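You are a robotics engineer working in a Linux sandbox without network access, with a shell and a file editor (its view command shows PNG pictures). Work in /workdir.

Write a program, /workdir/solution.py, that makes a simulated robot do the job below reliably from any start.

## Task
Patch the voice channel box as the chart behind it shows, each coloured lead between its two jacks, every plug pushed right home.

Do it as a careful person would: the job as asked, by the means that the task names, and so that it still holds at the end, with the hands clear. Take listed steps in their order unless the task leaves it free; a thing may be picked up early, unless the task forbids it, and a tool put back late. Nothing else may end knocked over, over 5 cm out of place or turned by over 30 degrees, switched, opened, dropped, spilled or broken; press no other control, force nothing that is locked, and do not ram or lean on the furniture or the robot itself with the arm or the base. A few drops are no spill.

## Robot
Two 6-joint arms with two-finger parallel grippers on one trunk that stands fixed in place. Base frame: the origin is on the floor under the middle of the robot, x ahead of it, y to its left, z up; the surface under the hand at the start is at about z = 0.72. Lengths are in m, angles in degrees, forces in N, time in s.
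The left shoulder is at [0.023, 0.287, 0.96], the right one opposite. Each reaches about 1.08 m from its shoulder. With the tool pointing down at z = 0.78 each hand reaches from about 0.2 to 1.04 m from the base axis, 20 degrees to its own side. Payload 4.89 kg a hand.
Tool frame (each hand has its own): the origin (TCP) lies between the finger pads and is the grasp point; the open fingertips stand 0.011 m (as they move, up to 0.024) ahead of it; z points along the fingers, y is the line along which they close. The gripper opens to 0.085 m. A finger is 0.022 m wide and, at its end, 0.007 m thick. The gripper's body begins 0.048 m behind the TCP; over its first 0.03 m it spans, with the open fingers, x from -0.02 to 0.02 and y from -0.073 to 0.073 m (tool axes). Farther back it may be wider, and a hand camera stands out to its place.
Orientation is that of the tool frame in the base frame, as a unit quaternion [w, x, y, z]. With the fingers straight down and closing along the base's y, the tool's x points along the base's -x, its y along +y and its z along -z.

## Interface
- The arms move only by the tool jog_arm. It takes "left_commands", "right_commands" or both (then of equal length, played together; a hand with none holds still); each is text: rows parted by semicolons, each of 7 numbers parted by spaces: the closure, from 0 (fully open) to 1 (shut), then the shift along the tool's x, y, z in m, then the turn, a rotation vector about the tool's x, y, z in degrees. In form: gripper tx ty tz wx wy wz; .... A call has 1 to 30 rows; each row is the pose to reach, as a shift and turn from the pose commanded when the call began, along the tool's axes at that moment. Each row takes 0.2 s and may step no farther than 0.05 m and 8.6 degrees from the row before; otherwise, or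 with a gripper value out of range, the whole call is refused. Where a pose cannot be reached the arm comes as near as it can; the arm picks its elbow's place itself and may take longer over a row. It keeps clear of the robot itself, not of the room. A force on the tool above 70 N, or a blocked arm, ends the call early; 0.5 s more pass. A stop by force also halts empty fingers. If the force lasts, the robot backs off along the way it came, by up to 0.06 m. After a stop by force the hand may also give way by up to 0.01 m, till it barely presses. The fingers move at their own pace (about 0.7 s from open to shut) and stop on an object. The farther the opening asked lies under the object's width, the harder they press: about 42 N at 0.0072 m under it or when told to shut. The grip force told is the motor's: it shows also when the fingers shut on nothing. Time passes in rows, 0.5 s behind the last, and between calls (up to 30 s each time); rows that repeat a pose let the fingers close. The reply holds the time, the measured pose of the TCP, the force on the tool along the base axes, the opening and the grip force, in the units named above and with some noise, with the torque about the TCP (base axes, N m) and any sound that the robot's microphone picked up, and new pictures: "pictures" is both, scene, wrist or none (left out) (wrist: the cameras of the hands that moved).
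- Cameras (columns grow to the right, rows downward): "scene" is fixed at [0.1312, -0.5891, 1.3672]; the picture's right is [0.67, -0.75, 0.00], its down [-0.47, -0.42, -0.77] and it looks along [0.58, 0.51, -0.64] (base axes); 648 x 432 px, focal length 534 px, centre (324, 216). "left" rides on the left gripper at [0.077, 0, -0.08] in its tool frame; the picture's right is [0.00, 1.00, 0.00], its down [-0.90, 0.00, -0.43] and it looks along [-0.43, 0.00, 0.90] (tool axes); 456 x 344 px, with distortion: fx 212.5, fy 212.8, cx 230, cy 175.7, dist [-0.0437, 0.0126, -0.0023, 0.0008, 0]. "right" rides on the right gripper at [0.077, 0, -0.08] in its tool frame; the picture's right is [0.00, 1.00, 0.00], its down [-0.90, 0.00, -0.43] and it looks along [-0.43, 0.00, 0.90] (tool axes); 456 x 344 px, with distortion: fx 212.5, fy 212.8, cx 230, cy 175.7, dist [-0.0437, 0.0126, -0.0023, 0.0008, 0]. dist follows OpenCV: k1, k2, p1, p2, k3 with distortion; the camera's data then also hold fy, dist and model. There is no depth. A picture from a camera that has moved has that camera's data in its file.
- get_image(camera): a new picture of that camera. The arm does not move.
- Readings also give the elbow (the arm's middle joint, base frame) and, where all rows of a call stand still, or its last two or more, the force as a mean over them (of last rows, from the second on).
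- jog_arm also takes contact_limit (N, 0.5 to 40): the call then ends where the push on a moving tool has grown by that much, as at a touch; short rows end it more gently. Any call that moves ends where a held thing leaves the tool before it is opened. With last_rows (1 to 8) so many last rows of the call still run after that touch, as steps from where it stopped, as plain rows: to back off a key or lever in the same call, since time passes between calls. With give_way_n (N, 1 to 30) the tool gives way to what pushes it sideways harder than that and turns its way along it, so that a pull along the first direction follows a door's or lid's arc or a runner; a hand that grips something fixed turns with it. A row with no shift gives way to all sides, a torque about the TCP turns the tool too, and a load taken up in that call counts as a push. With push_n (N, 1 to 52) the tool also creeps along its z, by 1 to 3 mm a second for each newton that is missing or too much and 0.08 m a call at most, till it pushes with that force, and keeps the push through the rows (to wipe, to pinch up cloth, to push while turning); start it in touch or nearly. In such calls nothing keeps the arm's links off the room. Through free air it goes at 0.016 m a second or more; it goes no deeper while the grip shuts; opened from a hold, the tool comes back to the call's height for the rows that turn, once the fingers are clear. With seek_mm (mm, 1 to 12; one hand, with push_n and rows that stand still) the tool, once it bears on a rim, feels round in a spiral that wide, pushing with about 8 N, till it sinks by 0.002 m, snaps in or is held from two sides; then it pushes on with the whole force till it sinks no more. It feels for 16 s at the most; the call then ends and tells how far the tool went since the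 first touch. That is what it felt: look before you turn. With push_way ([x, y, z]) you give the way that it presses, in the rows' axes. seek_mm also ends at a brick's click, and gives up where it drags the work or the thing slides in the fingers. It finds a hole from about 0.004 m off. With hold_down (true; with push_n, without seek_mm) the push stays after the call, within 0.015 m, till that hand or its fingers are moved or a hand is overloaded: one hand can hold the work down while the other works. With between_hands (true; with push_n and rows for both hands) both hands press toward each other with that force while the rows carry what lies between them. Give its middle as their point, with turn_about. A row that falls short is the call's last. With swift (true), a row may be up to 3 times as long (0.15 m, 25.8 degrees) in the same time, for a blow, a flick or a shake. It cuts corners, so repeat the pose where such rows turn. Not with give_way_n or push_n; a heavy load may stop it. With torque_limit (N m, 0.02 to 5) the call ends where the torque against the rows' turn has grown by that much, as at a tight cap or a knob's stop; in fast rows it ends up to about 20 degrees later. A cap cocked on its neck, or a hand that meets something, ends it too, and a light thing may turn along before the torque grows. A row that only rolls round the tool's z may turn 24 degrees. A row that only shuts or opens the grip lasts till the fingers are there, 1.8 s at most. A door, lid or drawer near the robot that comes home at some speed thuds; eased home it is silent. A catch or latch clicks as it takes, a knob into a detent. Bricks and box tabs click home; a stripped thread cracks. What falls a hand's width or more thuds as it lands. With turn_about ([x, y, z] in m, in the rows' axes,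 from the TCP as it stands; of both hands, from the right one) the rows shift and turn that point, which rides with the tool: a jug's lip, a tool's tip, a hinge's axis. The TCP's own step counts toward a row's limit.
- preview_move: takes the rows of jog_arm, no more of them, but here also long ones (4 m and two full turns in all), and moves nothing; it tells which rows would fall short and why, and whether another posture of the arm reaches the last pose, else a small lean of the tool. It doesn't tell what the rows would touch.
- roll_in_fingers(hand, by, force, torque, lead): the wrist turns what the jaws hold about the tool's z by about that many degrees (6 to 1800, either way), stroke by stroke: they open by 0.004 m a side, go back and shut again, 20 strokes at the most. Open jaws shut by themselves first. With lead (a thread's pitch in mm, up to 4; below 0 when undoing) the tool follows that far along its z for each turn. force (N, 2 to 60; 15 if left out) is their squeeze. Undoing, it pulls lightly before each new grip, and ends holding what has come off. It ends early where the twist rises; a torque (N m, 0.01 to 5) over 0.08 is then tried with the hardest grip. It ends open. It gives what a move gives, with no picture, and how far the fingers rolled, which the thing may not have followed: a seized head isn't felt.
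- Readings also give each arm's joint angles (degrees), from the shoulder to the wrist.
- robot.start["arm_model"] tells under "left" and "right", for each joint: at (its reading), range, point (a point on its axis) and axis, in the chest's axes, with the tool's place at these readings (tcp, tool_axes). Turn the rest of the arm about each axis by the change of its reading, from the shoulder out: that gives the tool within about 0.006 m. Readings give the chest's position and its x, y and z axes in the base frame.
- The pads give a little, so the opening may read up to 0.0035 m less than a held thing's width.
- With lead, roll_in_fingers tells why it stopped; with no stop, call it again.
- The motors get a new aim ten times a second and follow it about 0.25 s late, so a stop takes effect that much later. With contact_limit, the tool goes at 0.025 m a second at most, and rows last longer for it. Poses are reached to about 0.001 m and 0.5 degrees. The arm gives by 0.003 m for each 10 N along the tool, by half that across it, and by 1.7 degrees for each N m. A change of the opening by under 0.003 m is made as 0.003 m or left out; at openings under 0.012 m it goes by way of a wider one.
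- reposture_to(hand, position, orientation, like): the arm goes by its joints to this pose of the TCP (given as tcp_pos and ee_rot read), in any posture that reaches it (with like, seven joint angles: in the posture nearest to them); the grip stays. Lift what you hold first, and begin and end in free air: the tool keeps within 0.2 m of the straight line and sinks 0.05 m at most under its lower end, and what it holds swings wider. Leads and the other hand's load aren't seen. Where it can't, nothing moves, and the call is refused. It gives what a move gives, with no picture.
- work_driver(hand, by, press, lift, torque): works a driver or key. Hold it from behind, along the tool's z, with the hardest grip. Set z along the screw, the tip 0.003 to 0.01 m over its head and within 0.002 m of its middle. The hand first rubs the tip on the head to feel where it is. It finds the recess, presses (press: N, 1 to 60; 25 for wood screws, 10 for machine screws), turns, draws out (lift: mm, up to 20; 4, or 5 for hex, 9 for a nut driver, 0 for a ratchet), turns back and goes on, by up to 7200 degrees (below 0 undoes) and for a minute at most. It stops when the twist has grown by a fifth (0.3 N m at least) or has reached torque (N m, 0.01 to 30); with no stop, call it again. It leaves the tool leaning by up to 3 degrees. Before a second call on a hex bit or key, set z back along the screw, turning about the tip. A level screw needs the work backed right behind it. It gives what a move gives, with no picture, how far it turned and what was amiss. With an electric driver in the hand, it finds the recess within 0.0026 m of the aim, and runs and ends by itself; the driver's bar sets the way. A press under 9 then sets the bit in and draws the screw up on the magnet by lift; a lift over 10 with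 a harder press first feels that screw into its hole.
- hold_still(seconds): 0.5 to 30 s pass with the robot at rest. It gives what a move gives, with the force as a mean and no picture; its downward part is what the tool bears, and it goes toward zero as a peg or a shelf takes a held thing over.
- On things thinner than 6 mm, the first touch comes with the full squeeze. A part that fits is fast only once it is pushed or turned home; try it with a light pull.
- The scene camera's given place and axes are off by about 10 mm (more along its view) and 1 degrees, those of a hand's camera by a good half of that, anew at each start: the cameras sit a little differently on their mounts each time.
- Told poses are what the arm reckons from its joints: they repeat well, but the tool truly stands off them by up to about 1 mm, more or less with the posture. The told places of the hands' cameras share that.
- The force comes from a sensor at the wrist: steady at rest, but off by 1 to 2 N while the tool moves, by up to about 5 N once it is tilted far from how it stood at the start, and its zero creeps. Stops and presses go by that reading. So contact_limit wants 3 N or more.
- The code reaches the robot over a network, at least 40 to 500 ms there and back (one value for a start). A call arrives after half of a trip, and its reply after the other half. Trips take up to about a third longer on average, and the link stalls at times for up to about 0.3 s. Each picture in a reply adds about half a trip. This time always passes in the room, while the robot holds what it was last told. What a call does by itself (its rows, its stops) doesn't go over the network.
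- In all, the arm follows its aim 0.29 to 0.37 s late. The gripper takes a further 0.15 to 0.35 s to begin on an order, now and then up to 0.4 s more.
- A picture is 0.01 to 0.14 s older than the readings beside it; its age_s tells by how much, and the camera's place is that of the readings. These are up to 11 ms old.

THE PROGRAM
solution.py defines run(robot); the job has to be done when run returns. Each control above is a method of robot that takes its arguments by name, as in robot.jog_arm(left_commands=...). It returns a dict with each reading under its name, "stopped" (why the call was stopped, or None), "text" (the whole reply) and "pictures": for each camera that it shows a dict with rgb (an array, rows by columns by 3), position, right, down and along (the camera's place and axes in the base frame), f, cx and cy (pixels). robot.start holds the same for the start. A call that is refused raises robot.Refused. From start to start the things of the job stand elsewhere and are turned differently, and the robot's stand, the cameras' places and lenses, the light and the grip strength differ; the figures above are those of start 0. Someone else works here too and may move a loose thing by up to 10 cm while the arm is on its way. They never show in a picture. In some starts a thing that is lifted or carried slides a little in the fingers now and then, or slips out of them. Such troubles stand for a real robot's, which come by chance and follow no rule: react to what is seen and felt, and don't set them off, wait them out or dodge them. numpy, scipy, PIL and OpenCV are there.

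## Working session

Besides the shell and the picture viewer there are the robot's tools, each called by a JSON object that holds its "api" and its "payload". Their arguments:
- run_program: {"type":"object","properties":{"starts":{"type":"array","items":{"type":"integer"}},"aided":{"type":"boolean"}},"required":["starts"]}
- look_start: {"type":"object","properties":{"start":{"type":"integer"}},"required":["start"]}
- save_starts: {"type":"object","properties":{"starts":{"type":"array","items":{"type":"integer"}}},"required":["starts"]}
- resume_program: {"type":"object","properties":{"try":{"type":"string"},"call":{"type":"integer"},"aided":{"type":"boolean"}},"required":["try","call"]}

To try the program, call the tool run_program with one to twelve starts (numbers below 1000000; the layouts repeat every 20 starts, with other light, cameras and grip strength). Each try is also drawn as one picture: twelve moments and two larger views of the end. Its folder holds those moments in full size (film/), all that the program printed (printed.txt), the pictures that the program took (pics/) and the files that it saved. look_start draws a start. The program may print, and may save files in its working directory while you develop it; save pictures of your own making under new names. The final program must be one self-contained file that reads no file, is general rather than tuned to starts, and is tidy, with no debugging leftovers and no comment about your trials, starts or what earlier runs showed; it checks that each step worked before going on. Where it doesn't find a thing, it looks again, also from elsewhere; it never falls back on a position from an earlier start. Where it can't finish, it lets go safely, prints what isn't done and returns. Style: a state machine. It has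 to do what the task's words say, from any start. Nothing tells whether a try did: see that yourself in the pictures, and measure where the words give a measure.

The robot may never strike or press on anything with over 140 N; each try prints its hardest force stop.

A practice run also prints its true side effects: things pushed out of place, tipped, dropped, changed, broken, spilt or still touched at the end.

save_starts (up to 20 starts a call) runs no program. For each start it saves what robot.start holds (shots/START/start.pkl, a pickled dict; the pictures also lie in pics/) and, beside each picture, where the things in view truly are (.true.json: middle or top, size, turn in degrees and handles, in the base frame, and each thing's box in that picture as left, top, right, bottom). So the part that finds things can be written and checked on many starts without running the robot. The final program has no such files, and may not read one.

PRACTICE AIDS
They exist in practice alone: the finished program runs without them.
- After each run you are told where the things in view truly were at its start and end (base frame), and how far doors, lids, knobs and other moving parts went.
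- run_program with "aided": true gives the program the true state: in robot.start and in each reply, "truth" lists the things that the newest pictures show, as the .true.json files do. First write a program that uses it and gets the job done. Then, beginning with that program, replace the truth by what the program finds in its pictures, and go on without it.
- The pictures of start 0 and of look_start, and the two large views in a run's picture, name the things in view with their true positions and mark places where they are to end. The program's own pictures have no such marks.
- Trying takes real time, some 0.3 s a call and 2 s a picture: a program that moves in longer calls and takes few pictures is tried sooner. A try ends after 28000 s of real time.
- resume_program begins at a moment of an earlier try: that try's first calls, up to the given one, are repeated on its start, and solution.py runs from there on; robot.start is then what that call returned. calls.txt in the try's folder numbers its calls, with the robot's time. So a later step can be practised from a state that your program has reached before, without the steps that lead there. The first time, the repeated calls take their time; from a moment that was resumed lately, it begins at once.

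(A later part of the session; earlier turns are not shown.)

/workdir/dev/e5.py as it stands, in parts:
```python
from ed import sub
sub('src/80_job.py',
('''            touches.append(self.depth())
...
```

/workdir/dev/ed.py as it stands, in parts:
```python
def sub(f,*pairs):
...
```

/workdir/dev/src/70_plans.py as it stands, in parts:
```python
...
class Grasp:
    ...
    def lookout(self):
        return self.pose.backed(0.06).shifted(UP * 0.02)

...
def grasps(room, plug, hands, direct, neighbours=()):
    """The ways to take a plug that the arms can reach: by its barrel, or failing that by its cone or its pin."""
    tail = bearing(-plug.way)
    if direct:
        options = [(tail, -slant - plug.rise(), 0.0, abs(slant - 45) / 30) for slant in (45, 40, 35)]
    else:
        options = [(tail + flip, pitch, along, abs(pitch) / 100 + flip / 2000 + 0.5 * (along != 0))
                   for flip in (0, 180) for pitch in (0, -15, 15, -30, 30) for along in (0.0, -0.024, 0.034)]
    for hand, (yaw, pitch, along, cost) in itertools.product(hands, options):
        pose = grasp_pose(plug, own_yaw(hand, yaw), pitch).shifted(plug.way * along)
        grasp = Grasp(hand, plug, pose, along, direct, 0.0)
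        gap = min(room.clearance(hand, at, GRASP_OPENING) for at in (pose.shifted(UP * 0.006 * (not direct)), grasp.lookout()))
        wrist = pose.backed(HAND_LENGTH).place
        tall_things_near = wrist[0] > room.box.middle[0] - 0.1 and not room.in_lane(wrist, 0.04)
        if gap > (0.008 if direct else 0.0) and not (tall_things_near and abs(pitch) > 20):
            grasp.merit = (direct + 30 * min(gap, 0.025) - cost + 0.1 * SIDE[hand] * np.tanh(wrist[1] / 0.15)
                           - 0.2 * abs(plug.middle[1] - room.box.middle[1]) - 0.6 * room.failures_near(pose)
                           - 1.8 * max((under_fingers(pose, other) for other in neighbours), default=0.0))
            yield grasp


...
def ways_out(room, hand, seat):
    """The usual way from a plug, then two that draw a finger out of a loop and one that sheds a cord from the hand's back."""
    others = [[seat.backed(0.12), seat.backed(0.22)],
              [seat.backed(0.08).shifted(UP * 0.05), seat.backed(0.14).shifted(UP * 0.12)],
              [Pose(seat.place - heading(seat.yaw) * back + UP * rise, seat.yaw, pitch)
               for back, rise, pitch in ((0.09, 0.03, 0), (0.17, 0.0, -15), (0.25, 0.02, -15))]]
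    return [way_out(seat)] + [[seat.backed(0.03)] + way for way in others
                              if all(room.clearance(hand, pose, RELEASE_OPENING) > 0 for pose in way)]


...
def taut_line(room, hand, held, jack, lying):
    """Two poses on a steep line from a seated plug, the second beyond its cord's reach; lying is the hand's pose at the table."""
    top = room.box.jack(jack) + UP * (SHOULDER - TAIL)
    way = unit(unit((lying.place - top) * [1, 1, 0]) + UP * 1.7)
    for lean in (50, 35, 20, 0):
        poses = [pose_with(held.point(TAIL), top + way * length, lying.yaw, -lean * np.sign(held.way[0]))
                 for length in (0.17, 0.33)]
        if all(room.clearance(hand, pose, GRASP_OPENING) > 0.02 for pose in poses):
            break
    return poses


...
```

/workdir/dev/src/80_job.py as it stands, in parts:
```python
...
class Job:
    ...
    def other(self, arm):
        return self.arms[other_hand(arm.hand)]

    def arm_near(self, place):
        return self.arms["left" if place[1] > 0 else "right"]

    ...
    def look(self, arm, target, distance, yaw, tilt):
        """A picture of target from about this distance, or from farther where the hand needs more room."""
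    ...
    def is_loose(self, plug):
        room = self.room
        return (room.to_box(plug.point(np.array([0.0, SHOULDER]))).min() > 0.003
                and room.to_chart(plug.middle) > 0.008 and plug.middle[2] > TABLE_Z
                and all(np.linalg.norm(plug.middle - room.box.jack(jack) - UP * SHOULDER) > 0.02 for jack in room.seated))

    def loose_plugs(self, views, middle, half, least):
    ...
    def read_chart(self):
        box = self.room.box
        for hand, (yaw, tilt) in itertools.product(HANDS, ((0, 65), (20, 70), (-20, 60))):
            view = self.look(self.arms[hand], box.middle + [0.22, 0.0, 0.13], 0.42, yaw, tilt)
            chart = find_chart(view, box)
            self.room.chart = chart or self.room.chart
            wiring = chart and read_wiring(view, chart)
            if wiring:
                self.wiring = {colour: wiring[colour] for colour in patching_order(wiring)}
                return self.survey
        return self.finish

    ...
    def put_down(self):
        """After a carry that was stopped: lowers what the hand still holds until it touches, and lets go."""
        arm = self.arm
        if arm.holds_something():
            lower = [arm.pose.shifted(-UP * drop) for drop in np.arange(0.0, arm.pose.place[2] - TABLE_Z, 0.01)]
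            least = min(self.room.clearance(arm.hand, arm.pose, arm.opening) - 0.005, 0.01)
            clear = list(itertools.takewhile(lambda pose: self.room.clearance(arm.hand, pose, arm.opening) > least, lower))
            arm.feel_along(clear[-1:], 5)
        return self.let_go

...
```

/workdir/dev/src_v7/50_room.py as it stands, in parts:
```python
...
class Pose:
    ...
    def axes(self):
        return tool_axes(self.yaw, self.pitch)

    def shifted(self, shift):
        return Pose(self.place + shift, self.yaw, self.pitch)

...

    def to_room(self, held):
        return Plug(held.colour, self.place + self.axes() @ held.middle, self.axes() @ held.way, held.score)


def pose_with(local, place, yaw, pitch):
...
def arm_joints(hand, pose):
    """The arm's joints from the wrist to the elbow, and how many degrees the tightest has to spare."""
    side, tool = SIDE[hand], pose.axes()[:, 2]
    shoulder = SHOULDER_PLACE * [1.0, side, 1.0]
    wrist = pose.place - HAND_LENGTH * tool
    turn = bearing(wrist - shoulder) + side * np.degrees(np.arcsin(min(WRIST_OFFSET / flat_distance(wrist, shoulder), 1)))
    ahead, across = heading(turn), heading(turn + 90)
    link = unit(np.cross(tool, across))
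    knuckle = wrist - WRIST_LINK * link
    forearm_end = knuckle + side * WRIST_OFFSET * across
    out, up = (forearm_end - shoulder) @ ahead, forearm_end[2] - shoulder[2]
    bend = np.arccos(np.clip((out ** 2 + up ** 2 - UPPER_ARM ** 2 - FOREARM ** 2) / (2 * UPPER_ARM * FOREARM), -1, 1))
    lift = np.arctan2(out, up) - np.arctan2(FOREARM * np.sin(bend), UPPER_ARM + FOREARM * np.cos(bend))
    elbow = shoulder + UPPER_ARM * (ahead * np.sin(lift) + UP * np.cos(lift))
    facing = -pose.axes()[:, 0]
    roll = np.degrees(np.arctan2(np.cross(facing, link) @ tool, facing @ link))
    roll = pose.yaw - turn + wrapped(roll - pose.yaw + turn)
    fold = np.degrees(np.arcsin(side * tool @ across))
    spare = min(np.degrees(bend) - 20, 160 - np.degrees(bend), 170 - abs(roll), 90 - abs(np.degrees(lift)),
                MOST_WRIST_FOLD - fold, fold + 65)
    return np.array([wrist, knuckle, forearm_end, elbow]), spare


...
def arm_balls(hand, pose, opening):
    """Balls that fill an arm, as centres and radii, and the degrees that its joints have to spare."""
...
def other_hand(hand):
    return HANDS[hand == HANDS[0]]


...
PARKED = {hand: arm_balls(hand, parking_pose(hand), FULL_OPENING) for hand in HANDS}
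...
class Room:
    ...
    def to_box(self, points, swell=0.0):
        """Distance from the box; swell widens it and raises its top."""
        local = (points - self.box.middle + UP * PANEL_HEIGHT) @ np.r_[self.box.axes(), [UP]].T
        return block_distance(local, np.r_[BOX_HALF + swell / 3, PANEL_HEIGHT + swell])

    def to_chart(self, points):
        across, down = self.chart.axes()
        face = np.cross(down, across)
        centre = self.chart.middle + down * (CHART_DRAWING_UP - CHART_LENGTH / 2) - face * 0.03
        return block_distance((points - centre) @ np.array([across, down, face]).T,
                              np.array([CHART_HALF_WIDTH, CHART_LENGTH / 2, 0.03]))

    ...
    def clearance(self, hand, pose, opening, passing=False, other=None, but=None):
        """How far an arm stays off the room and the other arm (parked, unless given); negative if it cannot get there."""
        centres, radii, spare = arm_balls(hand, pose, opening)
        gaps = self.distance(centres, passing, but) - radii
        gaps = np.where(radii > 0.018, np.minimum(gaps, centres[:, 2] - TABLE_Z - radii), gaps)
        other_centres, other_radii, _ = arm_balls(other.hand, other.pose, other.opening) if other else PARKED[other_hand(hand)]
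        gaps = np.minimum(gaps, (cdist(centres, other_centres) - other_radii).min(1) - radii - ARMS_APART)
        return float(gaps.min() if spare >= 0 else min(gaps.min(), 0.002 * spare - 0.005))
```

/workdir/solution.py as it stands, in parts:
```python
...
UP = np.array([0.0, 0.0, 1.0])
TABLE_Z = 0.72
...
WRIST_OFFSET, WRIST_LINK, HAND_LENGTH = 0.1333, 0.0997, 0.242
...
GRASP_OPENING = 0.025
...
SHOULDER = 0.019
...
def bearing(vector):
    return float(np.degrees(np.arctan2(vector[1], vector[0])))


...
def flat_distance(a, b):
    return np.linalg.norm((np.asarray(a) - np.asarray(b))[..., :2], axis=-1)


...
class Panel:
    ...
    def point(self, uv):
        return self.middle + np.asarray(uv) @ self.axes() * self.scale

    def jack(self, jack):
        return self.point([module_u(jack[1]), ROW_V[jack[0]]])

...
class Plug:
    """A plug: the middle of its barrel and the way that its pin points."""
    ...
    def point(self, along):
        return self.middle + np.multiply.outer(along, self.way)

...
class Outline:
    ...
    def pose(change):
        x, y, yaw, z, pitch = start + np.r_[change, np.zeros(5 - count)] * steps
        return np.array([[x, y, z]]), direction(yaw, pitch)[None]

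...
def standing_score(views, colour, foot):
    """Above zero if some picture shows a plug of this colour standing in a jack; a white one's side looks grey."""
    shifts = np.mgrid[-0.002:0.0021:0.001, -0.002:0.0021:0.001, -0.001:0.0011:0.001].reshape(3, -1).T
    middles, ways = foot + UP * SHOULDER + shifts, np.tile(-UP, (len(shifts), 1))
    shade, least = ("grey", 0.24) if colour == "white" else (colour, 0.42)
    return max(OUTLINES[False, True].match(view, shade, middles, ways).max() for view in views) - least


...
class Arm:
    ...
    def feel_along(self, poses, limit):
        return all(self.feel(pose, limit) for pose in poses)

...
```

```bash
cd /workdir/dev; cat src/20_view.py src/40_plugs.py; ./build.sh final; python - <<'E'
import ast,re
s=open('/workdir/solution.py').read(); t=ast.parse(s)
names=set()
for n in ast.walk(t):
    if isinstance(n,(ast.FunctionDef,ast.ClassDef)): names.add(n.name)
    if isinstance(n,ast.Name) and isinstance(n.ctx,ast.Store): names.add(n.id)
    if isinstance(n,ast.Attribute) and isinstance(n.ctx,ast.Store): names.add(n.attr)
    if isinstance(n,ast.arg): names.add(n.arg)
print('once:',[n for n in names if len(re.findall(r'\b'+n+r'\b',s))<2])
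print('long:',[(i+1,len(l)) for i,l in enumerate(s.split('\n')) if len(l)>120])
E
```

```text
# ---------------------------------------------------------------- pictures

class View:
    """A picture with its camera.  mount is the camera's shift and turn from its told place."""

    def __init__(self, picture, mount):
        self.picture = picture
        self.rgb = np.asarray(picture["rgb"], np.float32)
        self.focal = np.array([picture["f"], picture.get("fy", picture["f"])], float)
        self.centre = np.array([picture["cx"], picture["cy"]], float) - 0.5
        self.dist = np.array(picture.get("dist", np.zeros(5)), float)
        left, _, right = np.linalg.svd(np.stack([picture[k] for k in ("right", "down", "along")], 1))
        self.told_axes = left @ right
        self.told_place = np.array(picture["position"], float)
        self.set_mount(mount)
        self.cache = {}

    def set_mount(self, mount):
        self.place = self.told_place + self.told_axes @ mount[:3]
        self.axes = self.told_axes @ Rotation.from_rotvec(mount[3:]).as_matrix()

    def project(self, points):
        local = (np.asarray(points) - self.place) @ self.axes
        depth = np.maximum(local[..., 2], 1e-3)
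        x, y = np.clip(local[..., 0] / depth, -2, 2), np.clip(local[..., 1] / depth, -2, 2)
        k1, k2, p1, p2, k3 = self.dist
        r = x * x + y * y
        gain = 1 + r * (k1 + r * (k2 + r * k3))
        bent = np.stack([x * gain + 2 * p1 * x * y + p2 * (r + 2 * x * x),
                         y * gain + p1 * (r + 2 * y * y) + 2 * p2 * x * y], -1)
        return np.where(local[..., 2:] > 0.01, bent * self.focal + self.centre, -1e3)

    def sees(self, points, margin=2):
        pixels = self.project(points)
        return np.all((pixels >= margin) & (pixels < np.array(self.rgb.shape[1::-1]) - margin), -1)

    def sample(self, image, points):
        """The image's values where a grid of points appears; zero outside the picture."""
        pixels = self.project(points).astype(np.float32)
        grid = pixels.reshape(-1, pixels.shape[-2], 2)
        return cv2.remap(image, grid, None, cv2.INTER_LINEAR).reshape(pixels.shape[:-1] + image.shape[2:])

    def table_colour(self):
        if "table" not in self.cache:
            x, y = np.mgrid[0.30:0.85:0.005, -0.45:0.45:0.005]
            points = np.stack([x, y, np.full_like(x, TABLE_Z)], -1)
            seen = self.sample(self.rgb, points)[self.sees(points)]
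            if len(seen) < 200:
                seen = self.rgb.reshape(-1, 3)
            top = seen.max(1)
            grey = seen[(top - seen.min(1) < 0.25 * top) & (top > 55)]
            self.cache["table"] = np.median(grey, 0) if len(grey) > 20 else np.full(3, 110.0, np.float32)
        return self.cache["table"]

    def balanced(self):
        """The picture in units of the table's grey."""
        if "balanced" not in self.cache:
            self.cache["balanced"] = self.rgb / self.table_colour()
        return self.cache["balanced"]

    def likeness(self, colour):
        """About 1 where the picture shows a lead of this colour, about 0 elsewhere."""
        if colour not in self.cache:
            self.cache[colour] = colour_likeness(self.balanced(), colour)
        return self.cache[colour]


def colour_likeness(rgb, colour):
    r, g, b = rgb[..., 0], rgb[..., 1], rgb[..., 2]
    top = rgb.max(-1) + 0.15
    if colour == "red":
        value = (r - np.maximum(g, b) - np.abs(g - b)) / top / 0.55
    elif colour == "yellow":
        value = (np.minimum(r, g) - b - np.maximum(np.abs(r - 1.15 * g) - 0.2 * g, 0)) / top / 0.58
    elif colour == "blue":
        value = (b - r - 2 * np.maximum(r - g, 0) - 2 * np.maximum(g - 0.8 * b, 0)) / top / 0.57
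    elif colour == "grey":
        value = np.minimum(np.minimum(1.3 - 4 * (rgb.max(-1) - rgb.min(-1)) / top, 5 * rgb.max(-1) - 2), 1.0)
    else:
        value = (rgb.min(-1) - 0.5 * (rgb.max(-1) - rgb.min(-1)) - 0.85) / 0.75
    return np.clip(value, 0.0, 1.2).astype(np.float32)


# ---------------------------------------------------------------- plugs

@dataclass
class Plug:
    """A plug: the middle of its barrel and the way that its pin points."""
    colour: str
    middle: np.ndarray
    way: np.ndarray
    score: float = 0.0

    def point(self, along):
        return self.middle + np.multiply.outer(along, self.way)

    def rise(self):
        return float(np.degrees(np.arcsin(self.way[2])))

    def gap_to(self, other):
        ends = np.array([TAIL, SHOULDER])
        return np.linalg.norm(self.point(ends) - other.point(ends), axis=-1).max()


class Outline:
    """How much of its lead's colour a plug shows at points along and across it."""

    def __init__(self, white, step):
        along, across = np.mgrid[-0.027:0.058 if white else 0.027:step, -0.0105:0.0106:step]
        cone = np.interp(along, [TAIL, -BARREL_HALF], [0.0023, 0.0044])
        radius = np.select([along < -BARREL_HALF, along < SHOULDER, along < TIP], [cone, PLUG_RADIUS, 0.0032], 0.0)

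        def soft(inside):
            return 0.5 + 0.5 * np.tanh(inside / 0.001)

        def part(start, end, width):
            return soft(along - start) * soft(end - along) * soft(width - np.abs(across))

        body = part(-1.0, -BARREL_HALF, cone) + part(-BARREL_HALF, BARREL_HALF, PLUG_RADIUS)
        weight = np.ones_like(body)
        if white:
            collar, pin = part(BARREL_HALF, SHOULDER, PLUG_RADIUS), part(SHOULDER, TIP, 0.0028)
            body = body + 0.65 * collar + 0.45 * pin
            weight = np.where(along > SHOULDER + 0.006, 0.3, 1.0) * (1 - 0.7 * (collar + pin))
        self.along, self.across = along.ravel(), across.ravel()
        self.toward = np.sqrt(np.maximum(radius ** 2 - across ** 2, 0.0)).ravel()
        self.mirror = np.arange(body.size).reshape(body.shape)[:, ::-1].ravel()
        self.beside = soft(np.abs(across) - radius - 0.001).ravel()
        self.weight = weight.ravel() / weight.sum()
        centred = body.ravel() - self.weight @ body.ravel()
        self.signal = self.weight * centred / np.sqrt(self.weight @ centred ** 2)

    def match(self, view, colour, middles, ways, crowded=False):
        """Correlation of the picture with plugs at these poses; a crowded one may have a neighbour on one side."""
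        across = unit(np.cross(ways, view.place - middles))
        toward = np.cross(across, ways)
        points = middles[:, None] + np.einsum("kp,kni->npi", [self.along, self.across, self.toward],
                                              [ways, across, toward])
        seen = view.sample(view.likeness(colour), points)
        if crowded:
            seen = seen - 0.8 * self.beside * np.maximum(seen - seen[:, self.mirror] - 0.2, 0.0)
        seen = seen - (seen @ self.weight)[:, None]
        return seen @ self.signal / np.sqrt(seen ** 2 @ self.weight + 0.003)


OUTLINES = {(white, fine): Outline(white, 0.001 if fine else 0.0021)
            for white in (False, True) for fine in (False, True)}


def direction(yaw, pitch):
    return np.stack([np.cos(yaw) * np.cos(pitch), np.sin(yaw) * np.cos(pitch), np.sin(pitch) + 0 * yaw], -1)


def on_table(views, place):
    """Where a plug would lie on the table that the pictures show at about this place."""
    ray = np.mean([unit(place - view.place) for view in views], 0)
    return place + ray * (TABLE_Z + PLUG_RADIUS - place[2]) / ray[2]


def fit_plug(views, plug, free):
    """Draws a plug onto the pictures; one that is not free is taken to lie level on the table."""
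    outline = OUTLINES[plug.colour == "white", True]
    middle = plug.middle if free else on_table(views, plug.middle)
    start = np.r_[middle[:2], np.arctan2(plug.way[1], plug.way[0]), middle[2], np.arcsin(plug.way[2]) * free]
    count = 5 if free else 3
    steps = np.array([0.002, 0.002, 0.1, 0.002, 0.1])

    def pose(change):
        x, y, yaw, z, pitch = start + np.r_[change, np.zeros(5 - count)] * steps
        return np.array([[x, y, z]]), direction(yaw, pitch)[None]

    def misfit(change):
        middles, ways = pose(change)
        sunk = max(TABLE_Z - middles[0, 2] - min(TIP * ways[0, 2], -0.002), 0.0)
        return 5 * sunk - np.mean([outline.match(view, plug.colour, middles, ways, not free)[0] for view in views])

    fit = minimize(misfit, np.zeros(count), method="Nelder-Mead",
                   options={"initial_simplex": np.r_[np.zeros((1, count)), np.eye(count)],
                            "xatol": 0.03, "fatol": 3e-4, "maxfev": 400})
    middles, ways = pose(fit.x)
    return Plug(plug.colour, middles[0], ways[0], float(-fit.fun))


def cord_trail(view, plug):
    """How faint the best trail of a lead's colour gets on its way out from a plug's tail, to beyond a pin's length."""
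    along, across = np.mgrid[-0.068:0.024:0.001, -0.046:0.0461:0.001]
    aside = unit(np.cross(plug.way, view.place - plug.middle))
    seen = view.sample(view.likeness(plug.colour), plug.point(along) + across[..., None] * aside)
    seen[(along > -0.021) & (np.abs(across) < 0.010)] = 0.0
    from_tail = np.hypot(along + 0.022, across)
    trail = np.where(from_tail < 0.003, seen, 0.0)
    for _ in range(70):
        trail = np.minimum(cv2.dilate(trail, None), seen)
    return trail[from_tail > 0.044].max()


def right_way_round(views, plug):
    """A white plug looks much the same from both ends, but its cord leaves only one."""
    turned = replace(plug, way=-plug.way)
    if plug.colour == "white" and sum(cord_trail(view, turned) - cord_trail(view, plug) for view in views) > 0:
        return turned
    return plug


def measure_plug(views, plug):
    """A plug as pictures from both its sides show it; one that is all but level lies flat on the table."""
    free = fit_plug(views, right_way_round(views, fit_plug(views, plug, True)), True)
    level = fit_plug(views, right_way_round(views, plug), False)
    all_but_level = free.middle[2] < TABLE_Z + PLUG_RADIUS + 0.0012 and abs(free.rise()) < 5
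    return level if all_but_level or level.score > free.score + 0.03 else free


def barrel_spots(views, colour, middle, half, heights):
    """Places where all the pictures show a patch of the colour about as wide as one or two barrels."""
    step = 0.002
    grid = np.pad(uv_grid(*half, step), ((0, 0), (0, 0), (0, 1))) + [middle[0], middle[1], 0.0]
    small, large, larger = (cv2.getStructuringElement(cv2.MORPH_ELLIPSE, (n, n)) for n in (4, 15, 17))

    def narrow(view, height):
        seen = view.sample(view.likeness(colour), grid + UP * height)
        return cv2.erode(seen, small) - cv2.dilate(cv2.erode(seen, large), larger)

    strength = np.array([cv2.GaussianBlur(np.min([narrow(view, height) for view in views], 0), (0, 0), 1.5)
                         for height in heights])
    level, best = strength.argmax(0), strength.max(0)
    peaks = np.argwhere((best == ndimage.maximum_filter(best, 9)) & (best > 0.25))
    peaks = sorted(map(tuple, peaks), key=lambda at: -best[at])[:10]
    return [grid[at] + UP * heights[level[at]] for at in peaks]


def plug_at(views, colour, spot):
    """The plug that best explains a patch of colour, lying level if the pictures allow that."""
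    outline = OUTLINES[colour == "white", False]
    yaws = np.radians(np.arange(0, 360, 15.0))

    def fitted(centre, pitches, asides, free):
        ways = np.concatenate([direction(yaws, np.radians(pitch)) for pitch in pitches])
        middles = np.concatenate([centre + ways * along + np.cross(UP, ways) * aside
                                  for along in (-0.007, 0.0, 0.007) for aside in asides])
        ways = np.tile(ways, (3 * len(asides), 1))
        scores = np.mean([outline.match(view, colour, middles, ways, not free) for view in views], 0)
        best = np.argmax(scores)
        guess = Plug(colour, middles[best], ways[best], scores[best])
        if guess.score < 0.4:
            return guess
        return fit_plug(views, right_way_round(views, fit_plug(views, guess, free)), free)

    free = fitted(spot, (0, -25, -50, -75, 25, 50), (0.0,), True)
    if min(spot[2], free.middle[2]) < TABLE_Z + 0.04:
        level = fitted(on_table(views, spot), (0,), (-0.006, -0.003, 0.0, 0.003, 0.006), False)
        if level.score > free.score - 0.02:
            return level
    return free


def find_plugs(views, colour, middle, half, least):
    """The plugs of one colour that two or more pictures show at middle and round it, the clearest first."""
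    heights = TABLE_Z + PLUG_RADIUS + np.arange(0.0, 0.085, 0.0077)
    spots = [spot for band in np.split(heights, [3]) for spot in barrel_spots(views, colour, middle, half, band)]
    plugs = [plug_at(views, colour, spot) for spot in spots + [middle]]
    kept = []
    for plug in sorted(plugs, key=lambda plug: -plug.score):
        gaps = [segment_distance(plug.middle, other.point(TAIL), other.point(SHOULDER)) for other in kept]
        if plug.score > least and min(gaps, default=1.0) > 0.0095:
            kept.append(plug)
    return kept


def cord_cover(view, colour, foot):
    """How much of a jack's ring a cord of this colour hides; a white one is assumed, for it does not show there."""
    grid = np.pad(uv_grid(0.008, 0.008, 0.001), ((0, 0), (0, 0), (0, 1)))
    seen = view.sample(view.likeness(colour), foot + grid)[np.linalg.norm(grid, axis=-1) < 0.008]
    return 0.02 if colour == "white" else np.mean(seen > 0.5)


def standing_score(views, colour, foot):
    """Above zero if some picture shows a plug of this colour standing in a jack; a white one's side looks grey."""
    shifts = np.mgrid[-0.002:0.0021:0.001, -0.002:0.0021:0.001, -0.001:0.0011:0.001].reshape(3, -1).T
    middles, ways = foot + UP * SHOULDER + shifts, np.tile(-UP, (len(shifts), 1))
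    shade, least = ("grey", 0.24) if colour == "white" else (colour, 0.42)
    return max(OUTLINES[False, True].match(view, shade, middles, ways).max() for view in views) - least


1683 ../solution.py
once: ['to_room']
long: [(658, 122), (790, 122), (794, 127), (962, 127), (1013, 126), (1072, 130), (1221, 122), (1427, 123), (1656, 127), (1657, 123)]
```

```bash
cd /workdir/dev; python - <<'E'
from ed import sub
sub('src/50_room.py',
('''
    def to_room(self, held):
        return Plug(held.colour, self.place + self.axes() @ held.middle, self.axes() @ held.way, held.score)
''',''),
('''    turn = bearing(wrist - shoulder) + side * np.degrees(np.arcsin(min(WRIST_OFFSET / flat_distance(wrist, shoulder), 1)))
''','''    offset = np.degrees(np.arcsin(min(WRIST_OFFSET / flat_distance(wrist, shoulder), 1)))
    turn = bearing(wrist - shoulder) + side * offset
'''),
('''"""How far an arm stays off the room and the other arm (parked, unless given); negative if it cannot get there."""''',
 '''"""How far an arm stays off the room and the other arm (parked, unless given); negative if out of reach."""'''),
('''        other_centres, other_radii, _ = arm_balls(other.hand, other.pose, other.opening) if other else PARKED[other_hand(hand)]
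''','''        other_centres, other_radii, _ = (arm_balls(other.hand, other.pose, other.opening) if other
                                         else PARKED[other_hand(hand)])
'''))
sub('src/70_plans.py',
('''        gap = min(room.clearance(hand, at, GRASP_OPENING) for at in (pose.shifted(UP * 0.006 * (not direct)), grasp.lookout()))
''','''        gap = min(room.clearance(hand, at, GRASP_OPENING)
                  for at in (pose.shifted(UP * 0.006 * (not direct)), grasp.lookout()))
'''),
('''"""The usual way from a plug, then two that draw a finger out of a loop and one that sheds a cord from the hand's back."""''',
 '''"""The usual way from a plug, two that draw a finger out of a loop, and one that sheds a cord from the hand."""'''),
('''"""Two poses on a steep line from a seated plug, the second beyond its cord's reach; lying is the hand's pose at the table."""''',
 '''"""Two poses on a steep line from a seated plug toward the lying pose, the second beyond its cord's reach."""'''))
sub('src/80_job.py',
('''        return (room.to_box(plug.point(np.array([0.0, SHOULDER]))).min() > 0.003
                and room.to_chart(plug.middle) > 0.008 and plug.middle[2] > TABLE_Z
                and all(np.linalg.norm(plug.middle - room.box.jack(jack) - UP * SHOULDER) > 0.02 for jack in room.seated))
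''','''        seated = [room.box.jack(jack) + UP * SHOULDER for jack in room.seated]
        return (room.to_box(plug.point(np.array([0.0, SHOULDER]))).min() > 0.003
                and room.to_chart(plug.middle) > 0.008 and plug.middle[2] > TABLE_Z
                and all(np.linalg.norm(plug.middle - middle) > 0.02 for middle in seated))
'''),
('''            clear = list(itertools.takewhile(lambda pose: self.room.clearance(arm.hand, pose, arm.opening) > least, lower))
            arm.feel_along(clear[-1:], 5)
''','''            clear = itertools.takewhile(lambda pose: self.room.clearance(arm.hand, pose, arm.opening) > least, lower)
            arm.feel_along(list(clear)[-1:], 5)
'''),
('''        box = self.room.box
        views = [self.look(self.arm_near(box.middle), box.middle + UP * 0.02, 0.27, box.yaw + yaw, 52) for yaw in (-35, 0, 35)]
        scores = {jack: standing_score(views, self.room.seated[jack], box.jack(jack)) for jack in self.home - self.doubted}
        unseen = {jack for jack, score in scores.items() if score < 0}
''','''        box = self.room.box
        arm = self.arm_near(box.middle)
        views = [self.look(arm, box.middle + UP * 0.02, 0.27, box.yaw + yaw, 52) for yaw in (-35, 0, 35)]
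        unseen = {jack for jack in self.home - self.doubted
                  if standing_score(views, self.room.seated[jack], box.jack(jack)) < 0}
'''))
E
./build.sh final; awk 'length>120{print FILENAME": "FNR": "length}' ../solution.py; ./build.sh
```

```text
1685 ../solution.py
1790 ../solution.py
```

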